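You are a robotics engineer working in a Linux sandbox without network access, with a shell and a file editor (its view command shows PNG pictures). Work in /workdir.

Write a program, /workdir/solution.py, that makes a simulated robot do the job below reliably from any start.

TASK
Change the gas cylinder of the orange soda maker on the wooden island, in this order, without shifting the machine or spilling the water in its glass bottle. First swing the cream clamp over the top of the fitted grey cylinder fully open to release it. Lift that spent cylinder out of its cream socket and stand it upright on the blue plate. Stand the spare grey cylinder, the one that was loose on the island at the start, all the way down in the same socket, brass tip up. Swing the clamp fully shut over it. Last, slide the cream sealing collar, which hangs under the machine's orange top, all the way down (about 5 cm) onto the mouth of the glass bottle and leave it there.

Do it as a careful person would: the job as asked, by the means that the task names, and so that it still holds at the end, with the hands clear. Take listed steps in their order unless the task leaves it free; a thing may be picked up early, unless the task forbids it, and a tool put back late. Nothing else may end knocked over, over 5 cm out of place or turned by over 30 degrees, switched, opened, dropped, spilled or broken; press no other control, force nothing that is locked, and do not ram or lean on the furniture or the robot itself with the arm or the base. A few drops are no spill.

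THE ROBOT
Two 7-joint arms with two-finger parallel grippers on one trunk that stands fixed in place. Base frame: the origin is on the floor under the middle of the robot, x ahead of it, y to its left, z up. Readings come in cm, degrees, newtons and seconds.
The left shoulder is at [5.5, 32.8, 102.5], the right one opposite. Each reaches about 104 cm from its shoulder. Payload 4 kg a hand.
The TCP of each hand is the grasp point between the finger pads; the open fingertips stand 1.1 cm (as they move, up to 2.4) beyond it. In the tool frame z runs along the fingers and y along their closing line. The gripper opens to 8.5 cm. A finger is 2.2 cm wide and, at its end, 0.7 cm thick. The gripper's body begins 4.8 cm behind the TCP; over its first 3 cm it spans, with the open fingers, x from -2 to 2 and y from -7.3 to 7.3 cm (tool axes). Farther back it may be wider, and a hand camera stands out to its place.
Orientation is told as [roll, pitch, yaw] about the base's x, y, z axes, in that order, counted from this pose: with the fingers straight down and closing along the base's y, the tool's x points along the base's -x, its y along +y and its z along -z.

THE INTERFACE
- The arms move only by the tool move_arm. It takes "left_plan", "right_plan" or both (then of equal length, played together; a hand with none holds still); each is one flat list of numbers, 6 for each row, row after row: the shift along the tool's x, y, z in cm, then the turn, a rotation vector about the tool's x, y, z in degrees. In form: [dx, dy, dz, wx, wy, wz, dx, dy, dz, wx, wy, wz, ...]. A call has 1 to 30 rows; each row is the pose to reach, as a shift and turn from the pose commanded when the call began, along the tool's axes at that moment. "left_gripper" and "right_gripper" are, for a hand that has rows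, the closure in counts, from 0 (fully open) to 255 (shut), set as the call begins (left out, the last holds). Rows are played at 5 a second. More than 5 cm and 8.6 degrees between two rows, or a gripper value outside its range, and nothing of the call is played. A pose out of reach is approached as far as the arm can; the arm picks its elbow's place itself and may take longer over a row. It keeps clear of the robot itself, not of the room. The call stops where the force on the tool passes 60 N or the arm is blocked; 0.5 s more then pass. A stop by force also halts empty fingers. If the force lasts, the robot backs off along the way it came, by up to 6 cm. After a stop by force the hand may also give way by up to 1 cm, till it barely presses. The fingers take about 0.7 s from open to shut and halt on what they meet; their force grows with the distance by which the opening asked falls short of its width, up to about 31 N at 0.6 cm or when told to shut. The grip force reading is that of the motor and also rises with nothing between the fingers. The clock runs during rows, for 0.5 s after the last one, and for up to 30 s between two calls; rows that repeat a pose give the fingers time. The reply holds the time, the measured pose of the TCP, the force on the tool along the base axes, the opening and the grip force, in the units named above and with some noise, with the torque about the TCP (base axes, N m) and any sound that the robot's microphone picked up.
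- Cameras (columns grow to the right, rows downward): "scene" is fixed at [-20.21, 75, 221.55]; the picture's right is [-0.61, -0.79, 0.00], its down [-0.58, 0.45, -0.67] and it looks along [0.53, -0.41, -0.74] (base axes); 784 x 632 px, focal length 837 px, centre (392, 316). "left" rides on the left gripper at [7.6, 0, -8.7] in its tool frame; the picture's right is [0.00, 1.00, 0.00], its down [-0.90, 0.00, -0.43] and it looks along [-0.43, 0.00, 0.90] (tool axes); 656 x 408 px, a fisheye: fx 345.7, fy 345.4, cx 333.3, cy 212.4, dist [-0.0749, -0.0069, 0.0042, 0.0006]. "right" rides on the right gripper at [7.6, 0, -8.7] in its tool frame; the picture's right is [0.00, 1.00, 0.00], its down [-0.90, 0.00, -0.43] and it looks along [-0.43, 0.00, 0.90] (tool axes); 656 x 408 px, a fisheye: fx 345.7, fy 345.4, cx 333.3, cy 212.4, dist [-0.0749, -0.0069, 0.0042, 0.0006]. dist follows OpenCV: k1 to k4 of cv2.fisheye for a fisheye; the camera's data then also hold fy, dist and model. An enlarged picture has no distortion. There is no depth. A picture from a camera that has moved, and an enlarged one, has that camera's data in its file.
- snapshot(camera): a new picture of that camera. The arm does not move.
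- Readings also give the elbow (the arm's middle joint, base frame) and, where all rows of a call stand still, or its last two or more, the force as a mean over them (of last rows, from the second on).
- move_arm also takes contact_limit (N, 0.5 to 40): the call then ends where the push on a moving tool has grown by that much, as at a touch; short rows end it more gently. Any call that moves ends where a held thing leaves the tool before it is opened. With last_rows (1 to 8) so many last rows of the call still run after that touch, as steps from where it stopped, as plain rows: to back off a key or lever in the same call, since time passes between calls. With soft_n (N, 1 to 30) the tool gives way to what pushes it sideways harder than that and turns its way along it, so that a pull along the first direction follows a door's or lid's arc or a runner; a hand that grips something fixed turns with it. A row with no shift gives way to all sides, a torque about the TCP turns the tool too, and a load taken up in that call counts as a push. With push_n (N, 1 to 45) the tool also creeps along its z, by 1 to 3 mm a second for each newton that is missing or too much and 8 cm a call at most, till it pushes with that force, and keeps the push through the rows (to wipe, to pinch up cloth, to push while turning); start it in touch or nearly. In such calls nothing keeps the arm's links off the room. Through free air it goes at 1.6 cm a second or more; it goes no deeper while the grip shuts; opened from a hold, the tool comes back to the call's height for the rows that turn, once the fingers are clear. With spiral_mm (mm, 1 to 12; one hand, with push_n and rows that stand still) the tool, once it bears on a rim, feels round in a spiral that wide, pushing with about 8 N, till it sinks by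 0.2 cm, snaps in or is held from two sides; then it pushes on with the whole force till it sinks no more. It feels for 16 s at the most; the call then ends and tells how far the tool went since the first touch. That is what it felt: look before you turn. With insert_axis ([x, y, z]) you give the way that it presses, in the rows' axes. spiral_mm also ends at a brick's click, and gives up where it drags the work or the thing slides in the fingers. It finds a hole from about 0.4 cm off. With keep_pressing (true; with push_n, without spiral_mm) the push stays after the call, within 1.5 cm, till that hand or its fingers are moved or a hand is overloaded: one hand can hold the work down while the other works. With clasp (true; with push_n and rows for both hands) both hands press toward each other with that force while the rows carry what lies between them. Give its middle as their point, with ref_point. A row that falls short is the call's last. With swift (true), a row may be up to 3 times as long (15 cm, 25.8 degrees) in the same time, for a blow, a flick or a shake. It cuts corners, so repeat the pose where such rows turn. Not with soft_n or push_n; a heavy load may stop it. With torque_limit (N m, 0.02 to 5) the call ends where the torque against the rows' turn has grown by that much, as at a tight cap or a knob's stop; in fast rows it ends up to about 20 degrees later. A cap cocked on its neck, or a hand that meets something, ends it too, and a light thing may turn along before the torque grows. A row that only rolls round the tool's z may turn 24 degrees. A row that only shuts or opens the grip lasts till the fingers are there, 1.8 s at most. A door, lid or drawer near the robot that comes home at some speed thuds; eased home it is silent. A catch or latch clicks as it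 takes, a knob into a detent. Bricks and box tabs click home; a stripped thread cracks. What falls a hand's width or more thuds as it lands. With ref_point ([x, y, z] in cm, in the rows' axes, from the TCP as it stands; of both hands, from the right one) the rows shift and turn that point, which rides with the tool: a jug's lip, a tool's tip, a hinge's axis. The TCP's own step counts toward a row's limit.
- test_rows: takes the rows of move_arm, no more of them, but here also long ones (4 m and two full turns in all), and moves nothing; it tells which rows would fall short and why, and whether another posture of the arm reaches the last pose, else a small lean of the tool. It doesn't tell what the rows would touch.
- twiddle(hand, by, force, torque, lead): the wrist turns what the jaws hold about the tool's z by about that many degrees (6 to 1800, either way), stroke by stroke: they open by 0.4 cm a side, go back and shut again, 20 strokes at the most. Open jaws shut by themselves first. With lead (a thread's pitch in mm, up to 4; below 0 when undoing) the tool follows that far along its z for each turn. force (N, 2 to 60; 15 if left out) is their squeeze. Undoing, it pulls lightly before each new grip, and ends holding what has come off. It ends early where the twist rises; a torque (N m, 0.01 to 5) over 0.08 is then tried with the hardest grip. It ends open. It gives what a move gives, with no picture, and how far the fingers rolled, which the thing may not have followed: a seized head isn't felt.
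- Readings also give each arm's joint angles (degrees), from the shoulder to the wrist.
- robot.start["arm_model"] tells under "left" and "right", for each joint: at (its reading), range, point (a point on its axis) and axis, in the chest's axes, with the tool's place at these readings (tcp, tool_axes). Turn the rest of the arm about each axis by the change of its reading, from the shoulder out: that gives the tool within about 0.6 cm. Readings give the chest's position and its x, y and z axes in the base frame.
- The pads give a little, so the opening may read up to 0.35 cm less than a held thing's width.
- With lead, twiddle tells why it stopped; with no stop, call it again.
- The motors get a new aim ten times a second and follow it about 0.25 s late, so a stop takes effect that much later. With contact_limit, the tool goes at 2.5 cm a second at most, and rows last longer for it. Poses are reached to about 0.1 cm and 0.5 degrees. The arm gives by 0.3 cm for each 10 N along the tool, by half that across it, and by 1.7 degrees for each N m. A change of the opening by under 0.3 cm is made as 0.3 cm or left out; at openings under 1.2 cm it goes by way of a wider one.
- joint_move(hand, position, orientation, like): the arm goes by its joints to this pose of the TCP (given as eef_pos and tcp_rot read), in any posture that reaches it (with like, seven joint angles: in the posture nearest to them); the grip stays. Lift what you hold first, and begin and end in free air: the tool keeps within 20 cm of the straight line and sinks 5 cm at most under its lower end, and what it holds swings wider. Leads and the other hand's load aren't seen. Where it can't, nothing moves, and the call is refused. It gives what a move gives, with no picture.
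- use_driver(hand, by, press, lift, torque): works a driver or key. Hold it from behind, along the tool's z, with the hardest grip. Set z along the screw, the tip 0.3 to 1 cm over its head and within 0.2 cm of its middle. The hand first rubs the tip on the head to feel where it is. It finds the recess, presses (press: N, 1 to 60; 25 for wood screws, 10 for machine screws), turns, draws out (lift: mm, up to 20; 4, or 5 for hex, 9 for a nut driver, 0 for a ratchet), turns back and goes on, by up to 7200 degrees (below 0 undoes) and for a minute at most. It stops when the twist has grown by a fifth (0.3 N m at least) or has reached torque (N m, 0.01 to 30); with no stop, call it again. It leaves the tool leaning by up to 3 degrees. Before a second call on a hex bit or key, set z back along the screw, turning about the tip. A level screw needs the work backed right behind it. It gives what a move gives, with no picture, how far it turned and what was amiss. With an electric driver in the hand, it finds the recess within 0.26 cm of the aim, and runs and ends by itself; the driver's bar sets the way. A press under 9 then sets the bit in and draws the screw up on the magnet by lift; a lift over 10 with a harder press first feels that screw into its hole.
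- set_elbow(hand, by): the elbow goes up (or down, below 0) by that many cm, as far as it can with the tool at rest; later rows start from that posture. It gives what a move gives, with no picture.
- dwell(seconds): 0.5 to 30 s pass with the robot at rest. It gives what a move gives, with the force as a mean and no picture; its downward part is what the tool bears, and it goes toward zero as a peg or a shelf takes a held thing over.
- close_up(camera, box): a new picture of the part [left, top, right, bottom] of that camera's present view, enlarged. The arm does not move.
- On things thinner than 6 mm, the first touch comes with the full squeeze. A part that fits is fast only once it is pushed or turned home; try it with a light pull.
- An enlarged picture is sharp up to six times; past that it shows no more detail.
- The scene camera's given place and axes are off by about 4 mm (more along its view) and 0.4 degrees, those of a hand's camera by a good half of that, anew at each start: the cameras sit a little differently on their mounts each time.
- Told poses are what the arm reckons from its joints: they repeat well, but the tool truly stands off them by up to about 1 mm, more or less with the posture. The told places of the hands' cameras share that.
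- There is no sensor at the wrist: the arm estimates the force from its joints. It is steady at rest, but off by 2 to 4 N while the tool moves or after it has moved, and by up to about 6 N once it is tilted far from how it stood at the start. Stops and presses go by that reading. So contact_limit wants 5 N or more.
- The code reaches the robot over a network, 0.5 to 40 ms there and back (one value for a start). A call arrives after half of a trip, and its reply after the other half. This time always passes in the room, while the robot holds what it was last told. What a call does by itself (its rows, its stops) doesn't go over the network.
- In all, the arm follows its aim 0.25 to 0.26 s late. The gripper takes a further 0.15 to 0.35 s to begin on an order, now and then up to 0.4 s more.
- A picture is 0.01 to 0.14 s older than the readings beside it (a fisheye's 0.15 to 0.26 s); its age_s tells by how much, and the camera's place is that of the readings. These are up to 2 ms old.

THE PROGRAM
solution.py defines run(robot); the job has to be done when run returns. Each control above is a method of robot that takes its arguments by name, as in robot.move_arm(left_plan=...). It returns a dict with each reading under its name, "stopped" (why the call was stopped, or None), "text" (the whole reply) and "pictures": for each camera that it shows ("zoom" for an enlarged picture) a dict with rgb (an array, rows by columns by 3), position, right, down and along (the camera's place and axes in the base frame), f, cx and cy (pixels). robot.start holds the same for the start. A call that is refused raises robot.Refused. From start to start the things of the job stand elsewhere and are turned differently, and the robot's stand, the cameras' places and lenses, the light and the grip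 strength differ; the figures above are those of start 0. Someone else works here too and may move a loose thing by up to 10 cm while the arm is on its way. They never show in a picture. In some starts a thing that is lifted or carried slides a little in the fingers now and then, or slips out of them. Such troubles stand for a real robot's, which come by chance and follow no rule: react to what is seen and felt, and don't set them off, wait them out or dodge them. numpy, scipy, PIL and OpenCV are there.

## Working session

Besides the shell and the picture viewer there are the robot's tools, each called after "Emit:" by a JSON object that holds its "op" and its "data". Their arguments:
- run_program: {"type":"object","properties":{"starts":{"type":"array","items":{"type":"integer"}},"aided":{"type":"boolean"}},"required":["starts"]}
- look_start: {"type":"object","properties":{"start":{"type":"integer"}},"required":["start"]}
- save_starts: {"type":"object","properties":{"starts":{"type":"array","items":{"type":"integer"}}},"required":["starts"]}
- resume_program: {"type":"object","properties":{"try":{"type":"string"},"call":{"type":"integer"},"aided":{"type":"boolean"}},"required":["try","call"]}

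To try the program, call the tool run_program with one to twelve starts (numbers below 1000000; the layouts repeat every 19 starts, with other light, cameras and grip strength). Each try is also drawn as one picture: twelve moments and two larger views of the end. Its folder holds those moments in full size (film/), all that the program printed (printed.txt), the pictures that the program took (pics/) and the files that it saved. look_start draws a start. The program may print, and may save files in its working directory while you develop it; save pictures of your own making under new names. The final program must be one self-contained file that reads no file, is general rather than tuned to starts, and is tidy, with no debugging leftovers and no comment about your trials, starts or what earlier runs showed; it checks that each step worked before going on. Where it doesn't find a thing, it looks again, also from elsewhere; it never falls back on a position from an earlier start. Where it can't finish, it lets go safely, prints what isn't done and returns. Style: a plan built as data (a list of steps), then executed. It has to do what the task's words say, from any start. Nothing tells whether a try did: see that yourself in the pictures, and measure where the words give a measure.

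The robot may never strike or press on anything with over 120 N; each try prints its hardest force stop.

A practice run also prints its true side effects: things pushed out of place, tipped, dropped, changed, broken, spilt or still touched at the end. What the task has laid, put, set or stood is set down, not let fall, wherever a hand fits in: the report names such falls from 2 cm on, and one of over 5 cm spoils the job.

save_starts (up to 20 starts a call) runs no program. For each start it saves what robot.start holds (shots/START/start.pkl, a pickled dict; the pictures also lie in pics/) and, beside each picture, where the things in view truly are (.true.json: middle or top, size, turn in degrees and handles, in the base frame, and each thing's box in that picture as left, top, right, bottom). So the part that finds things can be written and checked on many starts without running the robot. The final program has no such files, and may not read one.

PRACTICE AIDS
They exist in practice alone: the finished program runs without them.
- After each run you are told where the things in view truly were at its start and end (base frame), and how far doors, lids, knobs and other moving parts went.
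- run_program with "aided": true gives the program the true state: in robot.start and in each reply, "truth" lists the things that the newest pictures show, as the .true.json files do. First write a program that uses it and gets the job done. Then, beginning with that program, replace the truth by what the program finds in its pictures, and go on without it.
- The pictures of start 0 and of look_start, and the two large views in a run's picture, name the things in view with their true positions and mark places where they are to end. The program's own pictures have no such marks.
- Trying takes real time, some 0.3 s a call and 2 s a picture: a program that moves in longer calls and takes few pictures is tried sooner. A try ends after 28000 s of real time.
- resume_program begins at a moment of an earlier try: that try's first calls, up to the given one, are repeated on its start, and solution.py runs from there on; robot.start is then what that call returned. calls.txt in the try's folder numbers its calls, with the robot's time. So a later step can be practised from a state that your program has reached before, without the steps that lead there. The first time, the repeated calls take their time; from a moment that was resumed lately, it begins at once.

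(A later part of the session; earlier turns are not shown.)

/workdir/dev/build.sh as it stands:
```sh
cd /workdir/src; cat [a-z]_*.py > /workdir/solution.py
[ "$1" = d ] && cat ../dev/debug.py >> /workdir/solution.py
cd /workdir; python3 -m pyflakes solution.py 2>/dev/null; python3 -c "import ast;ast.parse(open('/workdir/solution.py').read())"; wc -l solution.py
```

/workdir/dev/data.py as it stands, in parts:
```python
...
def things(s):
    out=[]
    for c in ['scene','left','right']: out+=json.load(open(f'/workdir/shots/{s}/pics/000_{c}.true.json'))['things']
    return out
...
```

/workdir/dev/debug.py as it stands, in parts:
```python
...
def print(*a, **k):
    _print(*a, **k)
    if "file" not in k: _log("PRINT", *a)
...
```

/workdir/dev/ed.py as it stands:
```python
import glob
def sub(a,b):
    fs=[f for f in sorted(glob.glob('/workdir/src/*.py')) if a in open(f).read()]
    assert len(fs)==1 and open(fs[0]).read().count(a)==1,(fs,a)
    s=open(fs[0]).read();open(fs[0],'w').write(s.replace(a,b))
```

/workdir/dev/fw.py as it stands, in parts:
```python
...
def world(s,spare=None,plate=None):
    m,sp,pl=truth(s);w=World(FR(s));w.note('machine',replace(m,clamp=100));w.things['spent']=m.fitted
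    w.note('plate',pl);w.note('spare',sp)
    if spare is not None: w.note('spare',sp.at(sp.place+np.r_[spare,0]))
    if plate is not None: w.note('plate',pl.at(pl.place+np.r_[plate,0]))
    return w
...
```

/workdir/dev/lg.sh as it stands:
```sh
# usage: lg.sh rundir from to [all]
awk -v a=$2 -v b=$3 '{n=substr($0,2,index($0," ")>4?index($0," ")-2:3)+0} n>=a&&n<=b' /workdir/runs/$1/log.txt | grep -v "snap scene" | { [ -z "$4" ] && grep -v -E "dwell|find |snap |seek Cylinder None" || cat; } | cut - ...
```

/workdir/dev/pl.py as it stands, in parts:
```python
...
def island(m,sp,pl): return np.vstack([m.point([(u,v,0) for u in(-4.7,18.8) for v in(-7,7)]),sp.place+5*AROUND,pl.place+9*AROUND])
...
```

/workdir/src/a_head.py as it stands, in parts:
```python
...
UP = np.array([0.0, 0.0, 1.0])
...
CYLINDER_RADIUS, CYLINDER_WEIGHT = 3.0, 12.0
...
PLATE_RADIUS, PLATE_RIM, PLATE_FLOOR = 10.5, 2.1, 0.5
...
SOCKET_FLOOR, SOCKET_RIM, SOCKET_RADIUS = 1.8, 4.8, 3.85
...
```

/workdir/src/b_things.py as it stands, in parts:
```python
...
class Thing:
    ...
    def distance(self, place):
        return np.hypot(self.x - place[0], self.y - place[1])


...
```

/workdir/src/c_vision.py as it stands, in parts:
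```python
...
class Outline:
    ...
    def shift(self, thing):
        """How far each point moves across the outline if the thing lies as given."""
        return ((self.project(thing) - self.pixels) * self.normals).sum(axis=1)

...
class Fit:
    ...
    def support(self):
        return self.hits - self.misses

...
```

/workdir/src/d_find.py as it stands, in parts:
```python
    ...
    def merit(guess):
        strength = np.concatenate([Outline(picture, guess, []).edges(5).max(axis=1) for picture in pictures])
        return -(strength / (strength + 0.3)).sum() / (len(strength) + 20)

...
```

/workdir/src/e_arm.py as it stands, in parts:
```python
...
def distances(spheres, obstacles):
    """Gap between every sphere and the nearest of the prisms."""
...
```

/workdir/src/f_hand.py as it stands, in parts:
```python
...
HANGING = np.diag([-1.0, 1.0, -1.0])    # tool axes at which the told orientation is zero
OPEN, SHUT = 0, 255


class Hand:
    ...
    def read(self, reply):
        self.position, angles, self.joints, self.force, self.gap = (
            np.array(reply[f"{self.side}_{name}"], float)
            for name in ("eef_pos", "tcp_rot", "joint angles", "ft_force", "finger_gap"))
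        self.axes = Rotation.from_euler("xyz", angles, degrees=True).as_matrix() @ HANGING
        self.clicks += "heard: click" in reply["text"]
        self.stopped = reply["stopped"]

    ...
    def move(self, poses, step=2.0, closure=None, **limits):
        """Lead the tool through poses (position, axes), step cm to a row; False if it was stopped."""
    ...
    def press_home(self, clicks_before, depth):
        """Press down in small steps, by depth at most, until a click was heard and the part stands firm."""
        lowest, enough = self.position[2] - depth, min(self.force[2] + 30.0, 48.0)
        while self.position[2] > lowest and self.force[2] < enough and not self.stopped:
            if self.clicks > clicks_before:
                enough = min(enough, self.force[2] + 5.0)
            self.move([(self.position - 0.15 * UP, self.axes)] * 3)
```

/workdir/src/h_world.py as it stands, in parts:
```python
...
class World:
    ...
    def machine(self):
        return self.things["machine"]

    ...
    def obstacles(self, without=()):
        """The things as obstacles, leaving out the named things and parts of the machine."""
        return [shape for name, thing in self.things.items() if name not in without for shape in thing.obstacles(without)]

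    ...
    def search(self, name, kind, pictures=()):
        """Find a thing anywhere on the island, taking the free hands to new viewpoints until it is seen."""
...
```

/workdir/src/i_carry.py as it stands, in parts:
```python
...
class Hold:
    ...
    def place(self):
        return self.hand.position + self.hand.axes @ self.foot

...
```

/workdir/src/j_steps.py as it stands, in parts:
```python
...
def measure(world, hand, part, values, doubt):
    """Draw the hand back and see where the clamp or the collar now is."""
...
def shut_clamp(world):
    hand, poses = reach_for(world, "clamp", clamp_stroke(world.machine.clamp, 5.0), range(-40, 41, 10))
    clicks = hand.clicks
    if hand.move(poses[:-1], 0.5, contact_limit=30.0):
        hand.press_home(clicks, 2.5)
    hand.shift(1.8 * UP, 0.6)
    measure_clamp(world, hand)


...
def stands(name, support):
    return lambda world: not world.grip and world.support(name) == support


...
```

```bash
cd /workdir/dev; cat > /tmp/e3.py <<'E'
import sys;sys.path.insert(0,'/workdir/dev')
from ed import sub
sub("    def support(self):\n        return self.hits - self.misses","    def merit(self):\n        return self.hits - self.misses")
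sub("best = max(fits, key=lambda found: found.support)","best = max(fits, key=lambda found: found.merit)")
sub("others).support for picture","others).merit for picture")
sub('''found.support > best.support + 20],
                           key=lambda found: found.support)''','''found.merit > best.merit + 20],
                           key=lambda found: found.merit)''')
sub('''if self.support(key) == "socket"})''','''if self.in_socket(key)})''')
sub('''if found or self.support(name) == "socket":''','''if found or self.in_socket(name):''')
sub('''    def support(self, name):
        """What a cylinder stands on with its whole foot: "socket", "plate", "island" or None."""
        foot, table = self.things[name].place, self.machine.z
        beside = distances(np.array([[*foot[:2], table + 1.0, CYLINDER_RADIUS]]), self.obstacles((name,)))[0]
        for title, over, height in (("socket", self.machine.distance(foot) < 1.5, SOCKET_FLOOR),
                                    ("plate", self.things["plate"].distance(foot) < 3.5, PLATE_FLOOR),
                                    ("island", beside > 0.0, 0.0)):
            if over and abs(foot[2] - table - height) < 0.7:
                return title
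        return None
''','''    def stands(self, name, height):
        return abs(self.things[name].z - self.machine.z - height) < 0.7

    def in_socket(self, name):
        return self.stands(name, SOCKET_FLOOR) and self.things[name].distance(self.machine.place) < 1.5

    def on_plate(self, name):
        return self.stands(name, PLATE_FLOOR) and self.things[name].distance(self.things["plate"].place) < 3.5

    def supported(self, name):
        """Whether a cylinder stands with its whole foot in the socket, on the plate or on the bare island."""
        foot = np.r_[self.things[name].place[:2], self.machine.z + 1.0, CYLINDER_RADIUS]
        on_island = self.stands(name, 0.0) and distances(foot[None], self.obstacles((name,)))[0] > 0.0
        return on_island or self.on_plate(name) or self.in_socket(name)
''')
sub("not world.support(grip.name)","not world.supported(grip.name)")
sub("and world.support(name))","and world.supported(name))")
sub('''world.support("spent") == "socket"''','''world.in_socket("spent")''')
sub('''def stands(name, support):
    return lambda world: not world.grip and world.support(name) == support


''','')
sub('''remove_spent, stands("spent", "plate")),''','''remove_spent, lambda world: not world.grip and world.on_plate("spent")),''')
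sub('''insert_spare, stands("spare", "socket")),''','''insert_spare, lambda world: not world.grip and world.in_socket("spare")),''')
E
python3 /tmp/e3.py; sh build.sh d; cd ..; r=017_start17; n=$(grep "Done: stand the spare" runs/$r/log.txt | cut -c2-4); W=175 sh dev/lg.sh $r $((n)) 347 | grep -v joint_move | sed -E 's/q \[[^]]*\]//; s/\[[-0-9., ]*\] F/F/'
```

```text
1655 solution.py
[229  297.2] PRINT Done: stand the spare cylinder in the socket.
[229  297.2]     plan_push 33 merit 4.13 z [0.98 0.17 0.  ]  0.1s
[229  297.2]     plan_push -33 merit 3.77 z [0.94 0.34 0.  ]  0.0s
[229  297.2]     route 4 0.5s
[254  318.8] move_arm l 8 {'left_gripper': 255} [66.96, 25.97, 130.43] F [1.4, -1.5, -4.6] gap 0.0  
[258  322.1] move_arm l 8 {'contact_limit': 8.0} [70.22, 26.51, 130.46] F [1.4, -1.9, -5.6] gap 0.0  
[262  326.6] move_arm l 14 {'contact_limit': 8.0} [76.6, 27.54, 130.45] F [2.1, -1.3, -4.7] gap 0.0  
[263  333.1] move_arm l 30 {'contact_limit': 30.0} [76.67, 16.42, 127.48] F [2.2, -1.3, -4.1] gap 0.0  
[264  334.4] move_arm l 3 {'contact_limit': 30.0} [76.72, 15.98, 126.39] F [1.5, -1.9, -4.4] gap 0.0  
[265  335.5] move_arm l 3  [76.68, 16.02, 126.21] F [2.0, -1.6, -5.1] gap 0.0  
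[266  336.6] move_arm l 3  [76.7, 16.01, 126.1] F [2.3, -1.5, -5.7] gap 0.0  
[267  337.7] move_arm l 3  [76.7, 16.02, 125.97] F [2.0, -1.7, -5.2] gap 0.0  
[268  338.8] move_arm l 3  [76.68, 16.02, 125.82] F [1.7, -2.4, -3.3] gap 0.0  
[269  339.9] move_arm l 3  [76.68, 16.01, 125.78] F [2.1, -2.6, -1.8] gap 0.0  
[270  341.0] move_arm l 3  [76.68, 16.01, 125.73] F [2.5, -2.8, -0.9] gap 0.0  
[271  342.1] move_arm l 3  [76.68, 16.01, 125.71] F [2.7, -3.1, -0.2] gap 0.0  
[272  343.2] move_arm l 3  [76.67, 16.02, 125.59] F [2.8, -2.6, -0.5] gap 0.0  
[273  344.3] move_arm l 3  [76.69, 16.0, 125.55] F [3.4, -2.7, 0.4] gap 0.0  ['heard: click']
[274  345.4] move_arm l 3  [76.67, 16.0, 125.47] F [3.5, -2.9, 1.5] gap 0.0  
[275  346.5] move_arm l 3  [76.67, 15.98, 125.46] F [3.9, -3.1, 2.6] gap 0.0  
[276  347.6] move_arm l 3  [76.67, 15.95, 125.45] F [4.5, -3.6, 4.7] gap 0.0  
[277  348.7] move_arm l 3  [76.66, 15.98, 125.45] F [5.8, -4.3, 5.8] gap 0.0  
[278  349.8] move_arm l 3  [76.67, 16.0, 126.13] F [1.0, -2.2, -6.5] gap 0.0  
[279  352.3] move_arm l 10  [67.01, 14.23, 126.23] F [0.7, -1.0, -5.8] gap 0.0  
[281  353.3]     gauge (77.94 19.74 90.72 90.15 -0.55 0.00) 0.5s
[281  353.3] PRINT Done: swing the clamp shut.
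[281  353.3]     plan_push 33 merit 2.74 z [ 0.72 -0.6  -0.34]  0.5s
[281  353.3]     plan_push -33 merit -inf z [0.98 0.18 0.  ]  0.1s
[281  353.3]     route 4 0.4s
[297  364.7]     seek Plate None 0.0s
[307  376.2] move_arm l 8 {'left_gripper': 255} [69.65, 45.57, 124.81] F [2.8, 1.2, -4.3] gap 0.0  
[311  379.5] move_arm l 8 {'contact_limit': 8.0} [72.01, 43.94, 123.67] F [2.4, 1.1, -3.5] gap 0.0  
[315  384.4] move_arm l 15 {'contact_limit': 8.0} [76.73, 40.04, 121.47] F [1.3, 0.6, -3.2] gap 0.0  
[316  388.1] move_arm l 16  [76.67, 40.09, 116.84] F [3.6, 3.3, 12.0] gap 0.0  
[317  389.2] move_arm l 3  [76.68, 40.09, 116.7] F [3.6, 3.5, 12.0] gap 0.0  
[318  390.3] move_arm l 3  [76.68, 40.1, 116.54] F [3.3, 2.7, 12.2] gap 0.0  
[319  391.4] move_arm l 3  [76.68, 40.1, 116.42] F [3.3, 2.9, 12.1] gap 0.0  
[320  392.5] move_arm l 3  [76.65, 40.11, 116.3] F [3.6, 2.4, 12.5] gap 0.0  
[321  393.6] move_arm l 3  [76.66, 40.1, 116.09] F [3.9, 2.3, 12.6] gap 0.0  
[322  394.7] move_arm l 3  [76.67, 40.13, 116.0] F [3.8, 2.1, 12.8] gap 0.0  
[323  395.8] move_arm l 3  [76.67, 40.1, 115.78] F [3.6, 2.0, 12.6] gap 0.0  
[324  396.9] move_arm l 3  [76.68, 40.12, 115.72] F [3.2, 1.9, 12.7] gap 0.0  
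[325  398.0] move_arm l 3  [76.67, 40.1, 115.49] F [3.2, 1.8, 12.8] gap 0.0  
[326  399.1] move_arm l 3  [76.67, 40.11, 115.36] F [3.4, 1.9, 12.3] gap 0.0  
[327  400.2] move_arm l 3  [76.69, 40.11, 115.14] F [3.5, 1.5, 11.2] gap 0.0  
[328  401.3] move_arm l 3  [76.67, 40.1, 114.87] F [3.3, 0.5, 10.4] gap 0.0  
[329  402.4] move_arm l 3  [76.67, 40.11, 114.74] F [3.4, 0.2, 9.9] gap 0.0  ['heard: click']
[330  403.5] move_arm l 3  [76.67, 40.12, 114.65] F [3.3, 0.3, 11.0] gap 0.0  
[331  404.6] move_arm l 3  [76.66, 40.12, 114.61] F [3.4, 0.8, 11.8] gap 0.0  
[332  405.8] move_arm l 3  [76.69, 40.1, 114.59] F [3.5, 0.7, 13.2] gap 0.0  
[333  406.9] move_arm l 3  [76.69, 40.1, 114.58] F [3.5, 1.0, 14.5] gap 0.0  
[334  408.0] move_arm l 3  [76.68, 40.1, 114.57] F [3.5, 1.0, 16.6] gap 0.0  
[335  409.1] move_arm l 3  [76.73, 40.08, 114.62] F [2.5, 0.7, -1.6] gap 0.0  
[336  411.6] move_arm l 10  [69.78, 45.87, 117.79] F [3.3, 1.1, -4.6] gap 0.0  
[338  412.6]     gauge (77.71 20.27 90.93 90.07 -0.55 5.16) 0.6s
[338  412.6] PRINT Done: slide the collar down onto the bottle.
[338  412.6]     route 2 0.0s
[347  420.7] PRINT Done: take the hands clear.
```

```bash
cd /workdir/dev; cat > /tmp/e4.py <<'E'
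import sys;sys.path.insert(0,'/workdir/dev')
from ed import sub
sub('''        lowest, enough = self.position[2] - depth, min(self.force[2] + 30.0, 48.0)
''','''        lowest, enough = self.position[2] - depth, HARDEST_PUSH
''')
sub('''            self.move([(self.position - 0.15 * UP, self.axes)] * 3)
''','''            self.move([(self.position - 0.15 * UP, self.axes)] * 3)

    def rise(self, height):
        """Lift the tool off a part; the arm has to unbend first, so this may take a few moves."""
        goal = self.position + height * UP
        for _ in range(4):
            if self.position[2] < goal[2] - 0.4:
                self.move([(goal, self.axes)], 0.6)
''')
sub("OPEN, SHUT = 0, 255\n","OPEN, SHUT = 0, 255\nHARDEST_PUSH = 46.0\n")
sub('''    hand.shift(1.8 * UP, 0.6)
    measure_clamp''','''    hand.rise(1.8)
    measure_clamp''')
sub('''    hand.shift(1.8 * UP, 0.6)
    measure(''','''    hand.rise(1.8)
    measure(''')
E
python3 /tmp/e4.py; sh build.sh d; cat > summ.py <<'E'
"""short account of runs: python3 summ.py 019"""
import sys,re,glob,numpy as np
for d in sorted(glob.glob(f'/workdir/runs/{sys.argv[1]}_start*'),key=lambda d:int(d.split('start')[1])):
    s=int(d.split('start')[1]);L=open(d+'/log.txt').read().split('\n');o=[];probes=0;F=0;stage=0
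    for l in L:
        if 'PRINT Done' in l: stage+=1
        elif 'PRINT' in l: o.append(l[1:4]+' '+l.split('PRINT ')[1].split(': ',1)[-1][:45])
        elif 'REFUSED' in l: o.append(l[1:4]+' REFUSED')
        elif 'Error' in l: o.append(l[:80])
        if stage==3 and "'contact_limit': 6.0" in l: probes+=1
        m=re.search(r' F \[(.*?)\]',l)
        if m: F=max(F,np.linalg.norm([float(v) for v in m[1].split(',')]))
    g=[l.split('gauge ')[1].strip('()').split()[4:6] for l in L if ' gauge (' in l]
    p=[re.search(r'(spent|spare) (\w)\w+ sw (\S+)\.0 cost (\d+).* tq (\S+) final (\w)',l).groups() for l in L if 'plan_transfer sp' in l and re.search(r' [01]\.\ds$',l)]
    print(s,f'L{s%19} done {stage} end',L[-2][:12],'lowers',probes,f'F {F:.0f}','gauge',' '.join(a+'/'+b.strip(')') for a,b in g),'|',' '.join(f"{a[:3]}:{b}{c}:{e}{'' if f=='T' else '*'}" for a,b,c,_,e,f in p),'|','; '.join(o))
E
python3 summ.py 017
```

```text
1663 solution.py
2 L2 done 3 end  lowers 64 F 14 gauge 102.12/0.00 | spe:r30:29.0 spa:r30:19.2 spa:r30:19.7 spa:r30:19.2 spa:r30:19.6 spa:r30:19.2 spa:r30:19.6 spa:r30:19.2 |     if _S["n"] > _LIMIT: raise RuntimeError("call limit"); RuntimeError: call limit
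9 L9 done 3 end [297  414.5] lowers 0 F 15 gauge 100.73/0.00 | spa:l-30:30.8 spe:l-30:32.8 | 284 REFUSED; 284 it found no way there; nothing moved.; 297 stand the spare cylinder in the socket; swing
11 L11 done 7 end [592  686.2] lowers 21 F 14 gauge 100.28/0.00 -0.06/0.00 -0.06/5.18 | spa:l30:28.5 spe:l55:32.8 spa:l55:33.1 spa:l55:33.5 spa:l55:33.1 | 583 moved: the spare cylinder.; 592 moved: the spare cylinder.
17 L17 done 7 end [347  420.7] lowers 1 F 18 gauge 101.45/0.00 -0.55/0.00 -0.55/5.16 | spe:l55:32.1 spa:l55:33.9 spa:l55:33.9 | 162 the spare cylinder slipped or touched somethi
```

Emit:
{"op": "run_program", "data": {"starts": [2,9,114,115,117,118,119,120,121,122,124,126], "aided": true}}

```text
start 2: the program ran to its end; ended at 455 s after 392 calls; force stops 0; side effects: none; picture: runs/019_start2/film.png
truly, at the start (base frame, cm): soda maker cylinder clamp middle [64.2, -25.1, 123.7], turned to -0.0 degrees (shut 0.0, open 100.0); soda gas cylinder middle [64.4, -24.9, 107.8], turned -45.0 degrees; side plate middle [57.7, 22.8, 92.1], turned -97.0 degrees; soda gas cylinder middle [49.1, -52.4, 106.0], turned 132.0 degrees; soda maker cylinder bay top [64.4, -24.9, 92.8], turned 135.0 degrees; soda maker sealing head middle [73.7, -15.6, 117.4], slid to 0.06 (shut 0.0, open 5.3); soda maker middle [69.3, -20.0, 107.7], turned 135.0 degrees; soda maker gas button middle [72.3, -17.0, 124.8], slid to -0.0 (shut 0.0, open 0.3); soda carafe middle [73.0, -16.3, 101.9], turned 180.0 degrees
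truly, at the end (base frame, cm): soda maker cylinder clamp middle [64.2, -25.1, 123.7], turned to -0.0 degrees (shut 0.0, open 100.0); soda gas cylinder middle [58.0, 21.7, 106.5], turned -13.0 degrees; side plate middle [57.7, 22.8, 92.1], turned -97.0 degrees; soda gas cylinder middle [64.4, -25.0, 107.8], turned 131.0 degrees; soda maker cylinder bay top [64.4, -24.9, 92.8], turned 135.0 degrees; soda maker sealing head middle [73.7, -15.6, 112.1], slid to 5.3 (shut 0.0, open 5.3); soda maker gas button middle [72.3, -17.0, 124.8], slid to -0.0 (shut 0.0, open 0.3)
truly, parts that move: soda maker cylinder clamp turns from 0 (shut) to 100 (open) degrees: -0 at the start, -0 to 100 on the way, -0 at the end; soda maker sealing head slides from 0 (shut) to 53 (open) mm: 0.6 at the start, 0.4 to 53 on the way, 53 at the end; soda maker gas button slides from 0 (shut) to 3 (open) mm: -0 at the start, -0 to -0 on the way, -0 at the end
Done: find the soda maker, the plate and the spare cylinder.
Done: swing the clamp open.
Done: stand the spent cylinder on the plate.
Done: stand the spare cylinder in the socket.
Done: swing the clamp shut.
Done: slide the collar down onto the bottle.
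Done: take the hands clear.
calls 392 t 454.7

start 9: the program ran to its end; ended at 581 s after 448 calls; force stops 0; side effects: none; picture: runs/019_start9/film.png
truly, at the start (base frame, cm): soda maker cylinder clamp middle [69.2, -22.5, 123.7], turned to -0.0 degrees (shut 0.0, open 100.0); soda gas cylinder middle [69.4, -22.3, 107.8], turned -45.0 degrees; side plate middle [87.2, 17.4, 92.1], turned -23.0 degrees; soda gas cylinder middle [54.9, -27.3, 106.0], turned -136.0 degrees; soda maker cylinder bay top [69.4, -22.3, 92.8], turned 135.0 degrees; soda maker sealing head middle [78.7, -13.0, 117.4], slid to 0.06 (shut 0.0, open 5.3); soda maker middle [74.3, -17.4, 107.7], turned 135.0 degrees
truly, at the end (base frame, cm): soda maker cylinder clamp middle [69.2, -22.5, 123.7], turned to -0.0 degrees (shut 0.0, open 100.0); soda gas cylinder middle [87.3, 17.4, 106.5], turned -39.0 degrees; side plate middle [87.2, 17.4, 92.1], turned -23.0 degrees; soda gas cylinder middle [69.3, -22.4, 107.8], turned -94.0 degrees; soda maker cylinder bay top [69.4, -22.3, 92.8], turned 135.0 degrees; soda maker sealing head middle [78.7, -13.0, 112.1], slid to 5.3 (shut 0.0, open 5.3)
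truly, parts that move: soda maker cylinder clamp turns from 0 (shut) to 100 (open) degrees: -0 at the start, -0 to 100 on the way, -0 at the end; soda maker sealing head slides from 0 (shut) to 53 (open) mm: 0.6 at the start, 0.4 to 53 on the way, 53 at the end; soda maker gas button slides from 0 (shut) to 3 (open) mm: -0 at the start, -0 to -0 on the way, -0 at the end; citrus press lever turns from 0 (shut) to 108 (open) degrees: -0 at the start, -0 to -0 on the way, -0 at the end
Done: find the soda maker, the plate and the spare cylinder.
Done: swing the clamp open.
Done: stand the spent cylinder on the plate.
Done: stand the spare cylinder in the socket.
Done: swing the clamp shut.
Done: slide the collar down onto the bottle.
Done: take the hands clear.
calls 448 t 580.7

start 114: the program ran to its end; ended at 465 s after 451 calls; force stops 0; side effects: none; picture: runs/019_start114/film.png
truly, at the start (base frame, cm): soda maker cylinder clamp middle [83.2, 28.3, 123.7], turned to -0.0 degrees (shut 0.0, open 100.0); soda gas cylinder middle [83.2, 28.6, 107.8], turned 0.0 degrees; side plate middle [40.4, 32.0, 92.1], turned 9.0 degrees; soda gas cylinder middle [75.7, 2.4, 106.0], turned -161.0 degrees; soda maker cylinder bay top [83.2, 28.6, 92.8], turned -180.0 degrees; soda maker sealing head middle [83.2, 41.8, 117.4], slid to 0.06 (shut 0.0, open 5.3)
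truly, at the end (base frame, cm): soda maker cylinder clamp middle [83.2, 28.3, 123.7], turned to -0.0 degrees (shut 0.0, open 100.0); soda gas cylinder middle [40.3, 32.3, 106.5], turned 37.0 degrees; side plate middle [40.4, 32.0, 92.1], turned 9.0 degrees; soda gas cylinder middle [83.3, 28.6, 107.8], turned -143.0 degrees; soda maker cylinder bay top [83.2, 28.6, 92.8], turned 180.0 degrees; soda maker sealing head middle [83.2, 41.8, 112.1], slid to 5.3 (shut 0.0, open 5.3); soda maker gas button middle [83.2, 39.8, 124.8], slid to -0.0 (shut 0.0, open 0.3)
truly, parts that move: soda maker cylinder clamp turns from 0 (shut) to 100 (open) degrees: -0 at the start, -0 to 100 on the way, -0 at the end; soda maker sealing head slides from 0 (shut) to 53 (open) mm: 0.6 at the start, 0.4 to 53 on the way, 53 at the end; soda maker gas button slides from 0 (shut) to 3 (open) mm: -0 at the start, -0 to -0 on the way, -0 at the end
Done: find the soda maker, the plate and the spare cylinder.
Done: swing the clamp open.
Done: stand the spent cylinder on the plate.
Trying again to stand the spare cylinder in the socket: the spare cylinder slipped or touched something.
Done: stand the spare cylinder in the socket.
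Done: swing the clamp shut.
Done: slide the collar down onto the bottle.
Done: take the hands clear.
calls 451 t 465.3

start 115: the program ran to its end; ended at 409 s after 333 calls; force stops 0; side effects: none; picture: runs/019_start115/film.png
truly, at the start (base frame, cm): soda maker cylinder clamp middle [71.4, 19.3, 123.7], turned to -0.0 degrees (shut 0.0, open 100.0); soda gas cylinder middle [71.4, 19.6, 107.8], turned 0.0 degrees; side plate middle [30.8, 49.7, 92.1], turned 75.0 degrees; soda gas cylinder middle [76.8, -8.6, 106.0], turned -50.0 degrees; soda maker cylinder bay top [71.4, 19.6, 92.8], turned -180.0 degrees; soda maker sealing head middle [71.4, 32.8, 117.4], slid to 0.06 (shut 0.0, open 5.3); soda maker middle [71.4, 26.6, 107.7], turned -180.0 degrees; soda maker gas button middle [71.4, 30.8, 124.8], slid to -0.0 (shut 0.0, open 0.3); soda carafe middle [71.4, 31.8, 101.9], turned -135.0 degrees
truly, at the end (base frame, cm): soda maker cylinder clamp middle [71.4, 19.3, 123.7], turned to -0.0 degrees (shut 0.0, open 100.0); soda gas cylinder middle [31.3, 49.8, 106.5], turned 5.0 degrees; side plate middle [30.8, 49.7, 92.1], turned 75.0 degrees; soda gas cylinder middle [71.3, 19.6, 107.8], turned -56.0 degrees; soda maker cylinder bay top [71.4, 19.6, 92.8], turned -180.0 degrees; soda maker sealing head middle [71.4, 32.8, 112.1], slid to 5.3 (shut 0.0, open 5.3); soda maker gas button middle [71.4, 30.8, 124.8], slid to -0.0 (shut 0.0, open 0.3); soda maker middle [71.4, 26.6, 107.7], turned -180.0 degrees
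truly, parts that move: soda maker cylinder clamp turns from 0 (shut) to 100 (open) degrees: -0 at the start, -0 to 100 on the way, -0 at the end; soda maker sealing head slides from 0 (shut) to 53 (open) mm: 0.6 at the start, 0.4 to 53 on the way, 53 at the end; soda maker gas button slides from 0 (shut) to 3 (open) mm: -0 at the start, -0 to -0 on the way, -0 at the end
Done: find the soda maker, the plate and the spare cylinder.
Done: swing the clamp open.
Done: stand the spent cylinder on the plate.
Done: stand the spare cylinder in the socket.
Done: swing the clamp shut.
Done: slide the collar down onto the bottle.
Done: take the hands clear.
calls 333 t 409.3

start 117: the program ran to its end; ended at 150 s after 133 calls; force stops 0; side effects: none; picture: runs/019_start117/film.png
truly, at the start (base frame, cm): soda maker cylinder clamp middle [71.7, 33.2, 123.7], turned to -0.0 degrees (shut 0.0, open 100.0); soda gas cylinder middle [71.7, 33.5, 107.8], turned 0.0 degrees; side plate middle [38.4, 49.4, 92.1], turned -160.0 degrees; soda gas cylinder middle [65.7, 13.9, 106.0], turned -160.0 degrees; soda maker cylinder bay top [71.7, 33.5, 92.8], turned -180.0 degrees; soda maker sealing head middle [71.7, 46.6, 117.4], slid to 0.06 (shut 0.0, open 5.3); soda maker middle [71.7, 40.4, 107.7], turned -180.0 degrees; soda maker gas button middle [71.7, 44.7, 124.8], slid to -0.0 (shut 0.0, open 0.3); soda carafe middle [71.7, 45.7, 101.9], turned -135.0 degrees
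truly, at the end (base frame, cm): soda maker cylinder clamp middle [71.7, 37.2, 128.7], turned to 100.0 degrees (shut 0.0, open 100.0); soda gas cylinder middle [71.7, 33.5, 107.8], turned 0.0 degrees; side plate middle [38.4, 49.4, 92.1], turned -160.0 degrees; soda gas cylinder middle [65.5, 14.1, 106.0], turned -160.0 degrees; soda maker sealing head middle [71.7, 46.6, 117.4], slid to 0.06 (shut 0.0, open 5.3); soda maker gas button middle [71.7, 44.7, 124.8], slid to -0.0 (shut 0.0, open 0.3); soda maker middle [71.7, 40.4, 107.7], turned -180.0 degrees
truly, parts that move: soda maker cylinder clamp turns from 0 (shut) to 100 (open) degrees: -0 at the start, -0 to 100 on the way, 100 at the end; soda maker sealing head slides from 0 (shut) to 53 (open) mm: 0.6 at the start, 0.6 to 0.6 on the way, 0.6 at the end; soda maker gas button slides from 0 (shut) to 3 (open) mm: -0 at the start, -0 to -0 on the way, -0 at the end
Done: find the soda maker, the plate and the spare cylinder.
Done: swing the clamp open.
Trying again to stand the spent cylinder on the plate: the spare cylinder slipped or touched something.
Stopping: there is no free way for the spent cylinder.
Not done: stand the spent cylinder on the plate; stand the spare cylinder in the socket; swing the clamp shut; slide the collar down onto the bottle; take the hands clear.
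calls 133 t 149.6

start 118: the program ran to its end; ended at 277 s after 225 calls; force stops 0; side effects: none; picture: runs/019_start118/film.png
truly, at the start (base frame, cm): soda maker cylinder clamp middle [54.1, -23.8, 123.7], turned to -0.0 degrees (shut 0.0, open 100.0); soda gas cylinder middle [54.3, -23.6, 107.8], turned -45.0 degrees; side plate middle [58.6, 17.4, 92.1], turned -159.0 degrees; soda gas cylinder middle [46.3, -40.7, 106.0], turned -67.0 degrees; soda maker cylinder bay top [54.3, -23.6, 92.8], turned 135.0 degrees; soda maker sealing head middle [63.6, -14.3, 117.4], slid to 0.06 (shut 0.0, open 5.3); soda maker middle [59.2, -18.7, 107.7], turned 135.0 degrees; soda maker gas button middle [62.2, -15.7, 124.8], slid to -0.0 (shut 0.0, open 0.3); soda carafe middle [62.9, -15.0, 101.9], turned 180.0 degrees
truly, at the end (base frame, cm): soda maker cylinder clamp middle [56.9, -21.0, 128.7], turned to 100.0 degrees (shut 0.0, open 100.0); soda gas cylinder middle [54.3, -23.6, 107.8], turned -45.0 degrees; side plate middle [58.6, 17.4, 92.1], turned -159.0 degrees; soda gas cylinder middle [46.3, -40.7, 106.0], turned -67.0 degrees; soda maker cylinder bay top [54.3, -23.6, 92.8], turned 135.0 degrees; soda maker sealing head middle [63.6, -14.3, 117.4], slid to 0.06 (shut 0.0, open 5.3); soda maker gas button middle [62.2, -15.7, 124.8], slid to -0.0 (shut 0.0, open 0.3); soda maker middle [59.2, -18.7, 107.7], turned 135.0 degrees
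truly, parts that move: soda maker cylinder clamp turns from 0 (shut) to 100 (open) degrees: -0 at the start, -0 to 100 on the way, 100 at the end; soda maker sealing head slides from 0 (shut) to 53 (open) mm: 0.6 at the start, 0.6 to 0.6 on the way, 0.6 at the end; soda maker gas button slides from 0 (shut) to 3 (open) mm: -0 at the start, -0 to -0 on the way, -0 at the end
Done: find the soda maker, the plate and the spare cylinder.
Done: swing the clamp open.
Trying again to stand the spent cylinder on the plate: moved: the blue plate.
Trying again to stand the spent cylinder on the plate: moved: the blue plate.
Trying again to stand the spent cylinder on the plate: moved: the blue plate.
Trying again to stand the spent cylinder on the plate: moved: the blue plate.
Trying again to stand the spent cylinder on the plate: moved: the blue plate.
Trying again to stand the spent cylinder on the plate: moved: the blue plate.
Trying again to stand the spent cylinder on the plate: moved: the blue plate.
Trying again to stand the spent cylinder on the plate: moved: the blue plate.
Trying again to stand the spent cylinder on the plate: moved: the blue plate.
Trying again to stand the spent cylinder on the plate: moved: the blue plate.
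Stopping: 10 attempts failed.
Trying again to take the hands clear: moved: the blue plate.
Not done: stand the spent cylinder on the plate; stand the spare cylinder in the socket; swing the clamp shut; slide the collar down onto the bottle; take the hands clear.
calls 225 t 276.6

start 119: the program ran to its end; ended at 490 s after 461 calls; force stops 0; side effects: none; picture: runs/019_start119/film.png
truly, at the start (base frame, cm): soda maker cylinder clamp middle [65.9, 31.9, 123.7], turned to -0.0 degrees (shut 0.0, open 100.0); soda gas cylinder middle [65.9, 32.2, 107.8], turned 0.0 degrees; side plate middle [19.3, 52.8, 92.1], turned 21.0 degrees; soda gas cylinder middle [56.1, 11.2, 106.0], turned -160.0 degrees; soda maker cylinder bay top [65.9, 32.2, 92.8], turned -180.0 degrees; soda maker sealing head middle [65.9, 45.4, 117.4], slid to 0.06 (shut 0.0, open 5.3); soda maker middle [65.9, 39.2, 107.7], turned -180.0 degrees; soda maker gas button middle [65.9, 43.4, 124.8], slid to -0.0 (shut 0.0, open 0.3); soda carafe middle [65.9, 44.4, 101.9], turned -135.0 degrees
truly, at the end (base frame, cm): soda maker cylinder clamp middle [65.9, 31.9, 123.7], turned to -0.0 degrees (shut 0.0, open 100.0); soda gas cylinder middle [19.5, 52.8, 106.5], turned 36.0 degrees; side plate middle [19.3, 52.8, 92.1], turned 21.0 degrees; soda gas cylinder middle [66.0, 32.2, 107.8], turned -142.0 degrees; soda maker cylinder bay top [65.9, 32.2, 92.8], turned 180.0 degrees; soda maker sealing head middle [65.9, 45.4, 112.1], slid to 5.3 (shut 0.0, open 5.3); soda maker gas button middle [65.9, 43.4, 124.8], slid to -0.0 (shut 0.0, open 0.3); soda maker middle [65.9, 39.2, 107.7], turned 180.0 degrees
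truly, parts that move: soda maker cylinder clamp turns from 0 (shut) to 100 (open) degrees: -0 at the start, -0 to 100 on the way, -0 at the end; soda maker sealing head slides from 0 (shut) to 53 (open) mm: 0.6 at the start, 0.4 to 53 on the way, 53 at the end; soda maker gas button slides from 0 (shut) to 3 (open) mm: -0 at the start, -0 to -0 on the way, -0 at the end
Done: find the soda maker, the plate and the spare cylinder.
Done: swing the clamp open.
Done: stand the spent cylinder on the plate.
Done: stand the spare cylinder in the socket.
Done: swing the clamp shut.
Done: slide the collar down onto the bottle.
Done: take the hands clear.
calls 461 t 489.5

start 120: the program ran to its end; ended at 690 s after 691 calls; force stops 0; side effects: none; picture: runs/019_start120/film.png
truly, at the start (base frame, cm): soda maker cylinder clamp middle [52.0, -38.8, 123.7], turned to -0.0 degrees (shut 0.0, open 100.0); soda gas cylinder middle [52.2, -38.6, 107.8], turned -45.0 degrees; side plate middle [48.6, 2.1, 92.1], turned 166.0 degrees; soda gas cylinder middle [42.7, -66.2, 106.0], turned -162.0 degrees; soda maker cylinder bay top [52.2, -38.6, 92.8], turned 135.0 degrees; soda maker sealing head middle [61.5, -29.3, 117.4], slid to 0.06 (shut 0.0, open 5.3); soda maker middle [57.1, -33.7, 107.7], turned 135.0 degrees; soda maker gas button middle [60.1, -30.7, 124.8], slid to -0.0 (shut 0.0, open 0.3); soda carafe middle [60.8, -30.0, 101.9], turned 180.0 degrees
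truly, at the end (base frame, cm): soda maker cylinder clamp middle [52.0, -38.8, 123.7], turned to -0.0 degrees (shut 0.0, open 100.0); soda gas cylinder middle [48.7, 1.4, 106.5], turned -22.0 degrees; side plate middle [48.6, 2.1, 92.1], turned 166.0 degrees; soda gas cylinder middle [52.2, -38.6, 107.8], turned -156.0 degrees; soda maker sealing head middle [61.5, -29.3, 112.1], slid to 5.3 (shut 0.0, open 5.3); soda maker gas button middle [60.1, -30.7, 124.8], slid to -0.0 (shut 0.0, open 0.3); soda maker middle [57.1, -33.7, 107.7], turned 135.0 degrees
truly, parts that move: soda maker cylinder clamp turns from 0 (shut) to 100 (open) degrees: -0 at the start, -0 to 100 on the way, -0 at the end; soda maker sealing head slides from 0 (shut) to 53 (open) mm: 0.6 at the start, 0.4 to 53 on the way, 53 at the end; soda maker gas button slides from 0 (shut) to 3 (open) mm: -0 at the start, -0 to -0 on the way, -0 at the end
Done: find the soda maker, the plate and the spare cylinder.
Done: swing the clamp open.
Done: stand the spent cylinder on the plate.
Done: stand the spare cylinder in the socket.
Done: swing the clamp shut.
Done: slide the collar down onto the bottle.
Done: take the hands clear.
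calls 691 t 689.8

start 121: the program ran to its end; ended at 425 s after 368 calls; force stops 0; side effects: none; picture: runs/019_start121/film.png
truly, at the start (base frame, cm): soda maker cylinder clamp middle [60.8, 29.9, 123.7], turned to -0.0 degrees (shut 0.0, open 100.0); soda gas cylinder middle [60.8, 30.2, 107.8], turned 0.0 degrees; side plate middle [35.4, 64.8, 92.1], turned 166.0 degrees; soda gas cylinder middle [58.3, 6.1, 106.0], turned -178.0 degrees; soda maker cylinder bay top [60.8, 30.2, 92.8], turned -180.0 degrees; soda maker sealing head middle [60.8, 43.4, 117.4], slid to 0.06 (shut 0.0, open 5.3); soda maker middle [60.8, 37.2, 107.7], turned -180.0 degrees; soda maker gas button middle [60.8, 41.4, 124.8], slid to -0.0 (shut 0.0, open 0.3); soda carafe middle [60.8, 42.4, 101.9], turned -135.0 degrees
truly, at the end (base frame, cm): soda maker cylinder clamp middle [60.9, 29.9, 123.7], turned to -0.0 degrees (shut 0.0, open 100.0); soda gas cylinder middle [36.0, 63.9, 106.5], turned 41.0 degrees; side plate middle [35.4, 64.8, 92.1], turned 166.0 degrees; soda gas cylinder middle [60.9, 30.2, 107.8], turned -177.0 degrees; soda maker cylinder bay top [60.9, 30.2, 92.8], turned -179.0 degrees; soda maker sealing head middle [60.8, 43.3, 112.1], slid to 5.3 (shut 0.0, open 5.3); soda maker gas button middle [60.8, 41.4, 124.8], slid to -0.0 (shut 0.0, open 0.3); soda maker middle [60.8, 37.1, 107.7], turned -179.0 degrees; soda carafe middle [60.8, 42.4, 101.9], turned -134.0 degrees
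truly, parts that move: soda maker cylinder clamp turns from 0 (shut) to 100 (open) degrees: -0 at the start, -0 to 100 on the way, -0 at the end; soda maker sealing head slides from 0 (shut) to 53 (open) mm: 0.6 at the start, 0.4 to 53 on the way, 53 at the end; soda maker gas button slides from 0 (shut) to 3 (open) mm: -0 at the start, -0 to -0 on the way, -0 at the end
Done: find the soda maker, the plate and the spare cylinder.
Done: swing the clamp open.
Done: stand the spent cylinder on the plate.
Done: stand the spare cylinder in the socket.
Done: swing the clamp shut.
Done: slide the collar down onto the bottle.
Done: take the hands clear.
calls 368 t 424.7

start 122: the program ran to its end; ended at 408 s after 357 calls; force stops 0; side effects: none; picture: runs/019_start122/film.png
truly, at the start (base frame, cm): soda maker cylinder clamp middle [64.2, -20.8, 123.7], turned to -0.0 degrees (shut 0.0, open 100.0); soda gas cylinder middle [64.4, -20.6, 107.8], turned -45.0 degrees; side plate middle [61.2, 10.8, 92.1], turned -5.0 degrees; soda gas cylinder middle [51.5, -45.3, 106.0], turned -52.0 degrees; soda maker cylinder bay top [64.4, -20.6, 92.8], turned 135.0 degrees; soda maker sealing head middle [73.7, -11.3, 117.4], slid to 0.06 (shut 0.0, open 5.3); soda maker middle [69.3, -15.7, 107.7], turned 135.0 degrees; soda maker gas button middle [72.3, -12.7, 124.8], slid to -0.0 (shut 0.0, open 0.3); soda carafe middle [73.0, -12.0, 101.9], turned 180.0 degrees
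truly, at the end (base frame, cm): soda maker cylinder clamp middle [64.2, -20.8, 123.7], turned to -0.0 degrees (shut 0.0, open 100.0); soda gas cylinder middle [61.2, 10.6, 106.5], turned -15.0 degrees; side plate middle [61.2, 10.8, 92.1], turned -5.0 degrees; soda gas cylinder middle [64.5, -20.6, 107.8], turned -53.0 degrees; soda maker cylinder bay top [64.4, -20.6, 92.8], turned 135.0 degrees; soda maker sealing head middle [73.7, -11.3, 112.1], slid to 5.3 (shut 0.0, open 5.3); soda maker gas button middle [72.3, -12.7, 124.8], slid to -0.0 (shut 0.0, open 0.3)
truly, parts that move: soda maker cylinder clamp turns from 0 (shut) to 100 (open) degrees: -0 at the start, -0 to 100 on the way, -0 at the end; soda maker sealing head slides from 0 (shut) to 53 (open) mm: 0.6 at the start, 0.4 to 53 on the way, 53 at the end; soda maker gas button slides from 0 (shut) to 3 (open) mm: -0 at the start, -0 to -0 on the way, -0 at the end
Done: find the soda maker, the plate and the spare cylinder.
Done: swing the clamp open.
Done: stand the spent cylinder on the plate.
Done: stand the spare cylinder in the socket.
Done: swing the clamp shut.
Done: slide the collar down onto the bottle.
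Done: take the hands clear.
calls 357 t 407.7

start 124: the program ran to its end; ended at 656 s after 631 calls; force stops 0; side effects: none; picture: runs/019_start124/film.png
truly, at the start (base frame, cm): soda maker cylinder clamp middle [75.5, 15.2, 123.7], turned to -0.0 degrees (shut 0.0, open 100.0); soda gas cylinder middle [75.5, 15.5, 107.8], turned 0.0 degrees; side plate middle [34.9, 33.2, 92.1], turned 118.0 degrees; soda gas cylinder middle [74.1, -10.0, 106.0], turned 67.0 degrees; soda maker cylinder bay top [75.5, 15.5, 92.8], turned -180.0 degrees; soda maker sealing head middle [75.5, 28.7, 117.4], slid to 0.06 (shut 0.0, open 5.3); soda maker middle [75.5, 22.5, 107.7], turned -180.0 degrees; soda maker gas button middle [75.5, 26.7, 124.8], slid to -0.0 (shut 0.0, open 0.3); soda carafe middle [75.5, 27.7, 101.9], turned -135.0 degrees
truly, at the end (base frame, cm): soda maker cylinder clamp middle [75.5, 15.2, 123.7], turned to -0.0 degrees (shut 0.0, open 100.0); soda gas cylinder middle [35.0, 33.5, 106.5], turned 0.0 degrees; side plate middle [34.9, 33.2, 92.1], turned 118.0 degrees; soda gas cylinder middle [75.6, 15.5, 107.8], turned 66.0 degrees; soda maker cylinder bay top [75.5, 15.5, 92.8], turned 180.0 degrees; soda maker sealing head middle [75.5, 28.7, 112.1], slid to 5.3 (shut 0.0, open 5.3); soda maker gas button middle [75.5, 26.7, 124.8], slid to -0.0 (shut 0.0, open 0.3)
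truly, parts that move: soda maker cylinder clamp turns from 0 (shut) to 100 (open) degrees: -0 at the start, -0 to 100 on the way, -0 at the end; soda maker sealing head slides from 0 (shut) to 53 (open) mm: 0.6 at the start, 0.4 to 53 on the way, 53 at the end; soda maker gas button slides from 0 (shut) to 3 (open) mm: -0 at the start, -0 to -0 on the way, -0 at the end
Done: find the soda maker, the plate and the spare cylinder.
Done: swing the clamp open.
Done: stand the spent cylinder on the plate.
Done: stand the spare cylinder in the socket.
Done: swing the clamp shut.
Done: slide the collar down onto the bottle.
Done: take the hands clear.
calls 631 t 655.5

start 126: the program ran to its end; ended at 830 s after 862 calls; force stops 0; side effects: none; picture: runs/019_start126/film.png
truly, at the start (base frame, cm): soda maker cylinder clamp middle [67.5, 12.5, 123.7], turned to -0.0 degrees (shut 0.0, open 100.0); soda gas cylinder middle [67.5, 12.8, 107.8], turned 0.0 degrees; side plate middle [42.2, 52.0, 92.1], turned 14.0 degrees; soda gas cylinder middle [74.1, -6.4, 106.0], turned 37.0 degrees; soda maker cylinder bay top [67.5, 12.8, 92.8], turned -180.0 degrees; soda maker sealing head middle [67.5, 26.0, 117.4], slid to 0.06 (shut 0.0, open 5.3); soda maker middle [67.5, 19.8, 107.7], turned -180.0 degrees; soda carafe middle [67.5, 25.0, 101.9], turned -135.0 degrees; soda maker gas button middle [67.5, 24.0, 124.8], slid to -0.0 (shut 0.0, open 0.3)
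truly, at the end (base frame, cm): soda maker cylinder clamp middle [67.5, 12.5, 123.7], turned to -0.0 degrees (shut 0.0, open 100.0); soda gas cylinder middle [42.7, 51.5, 106.5], turned 22.0 degrees; side plate middle [42.2, 52.0, 92.1], turned 14.0 degrees; soda gas cylinder middle [67.4, 12.8, 107.8], turned 48.0 degrees; soda maker cylinder bay top [67.5, 12.8, 92.8], turned -180.0 degrees; soda maker sealing head middle [67.5, 26.0, 112.1], slid to 5.3 (shut 0.0, open 5.3); soda maker gas button middle [67.5, 24.0, 124.8], slid to -0.0 (shut 0.0, open 0.3); soda maker middle [67.5, 19.8, 107.7], turned -180.0 degrees
truly, parts that move: soda maker cylinder clamp turns from 0 (shut) to 100 (open) degrees: -0 at the start, -0 to 100 on the way, -0 at the end; soda maker sealing head slides from 0 (shut) to 53 (open) mm: 0.6 at the start, 0.4 to 53 on the way, 53 at the end; soda maker gas button slides from 0 (shut) to 3 (open) mm: -0 at the start, -0 to -0 on the way, -0 at the end
Done: find the soda maker, the plate and the spare cylinder.
Done: swing the clamp open.
Done: stand the spent cylinder on the plate.
Trying again to stand the spare cylinder in the socket: moved: the spent cylinder.
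Done: stand the spare cylinder in the socket.
Done: swing the clamp shut.
Done: slide the collar down onto the bottle.
Done: take the hands clear.
calls 862 t 829.6
```

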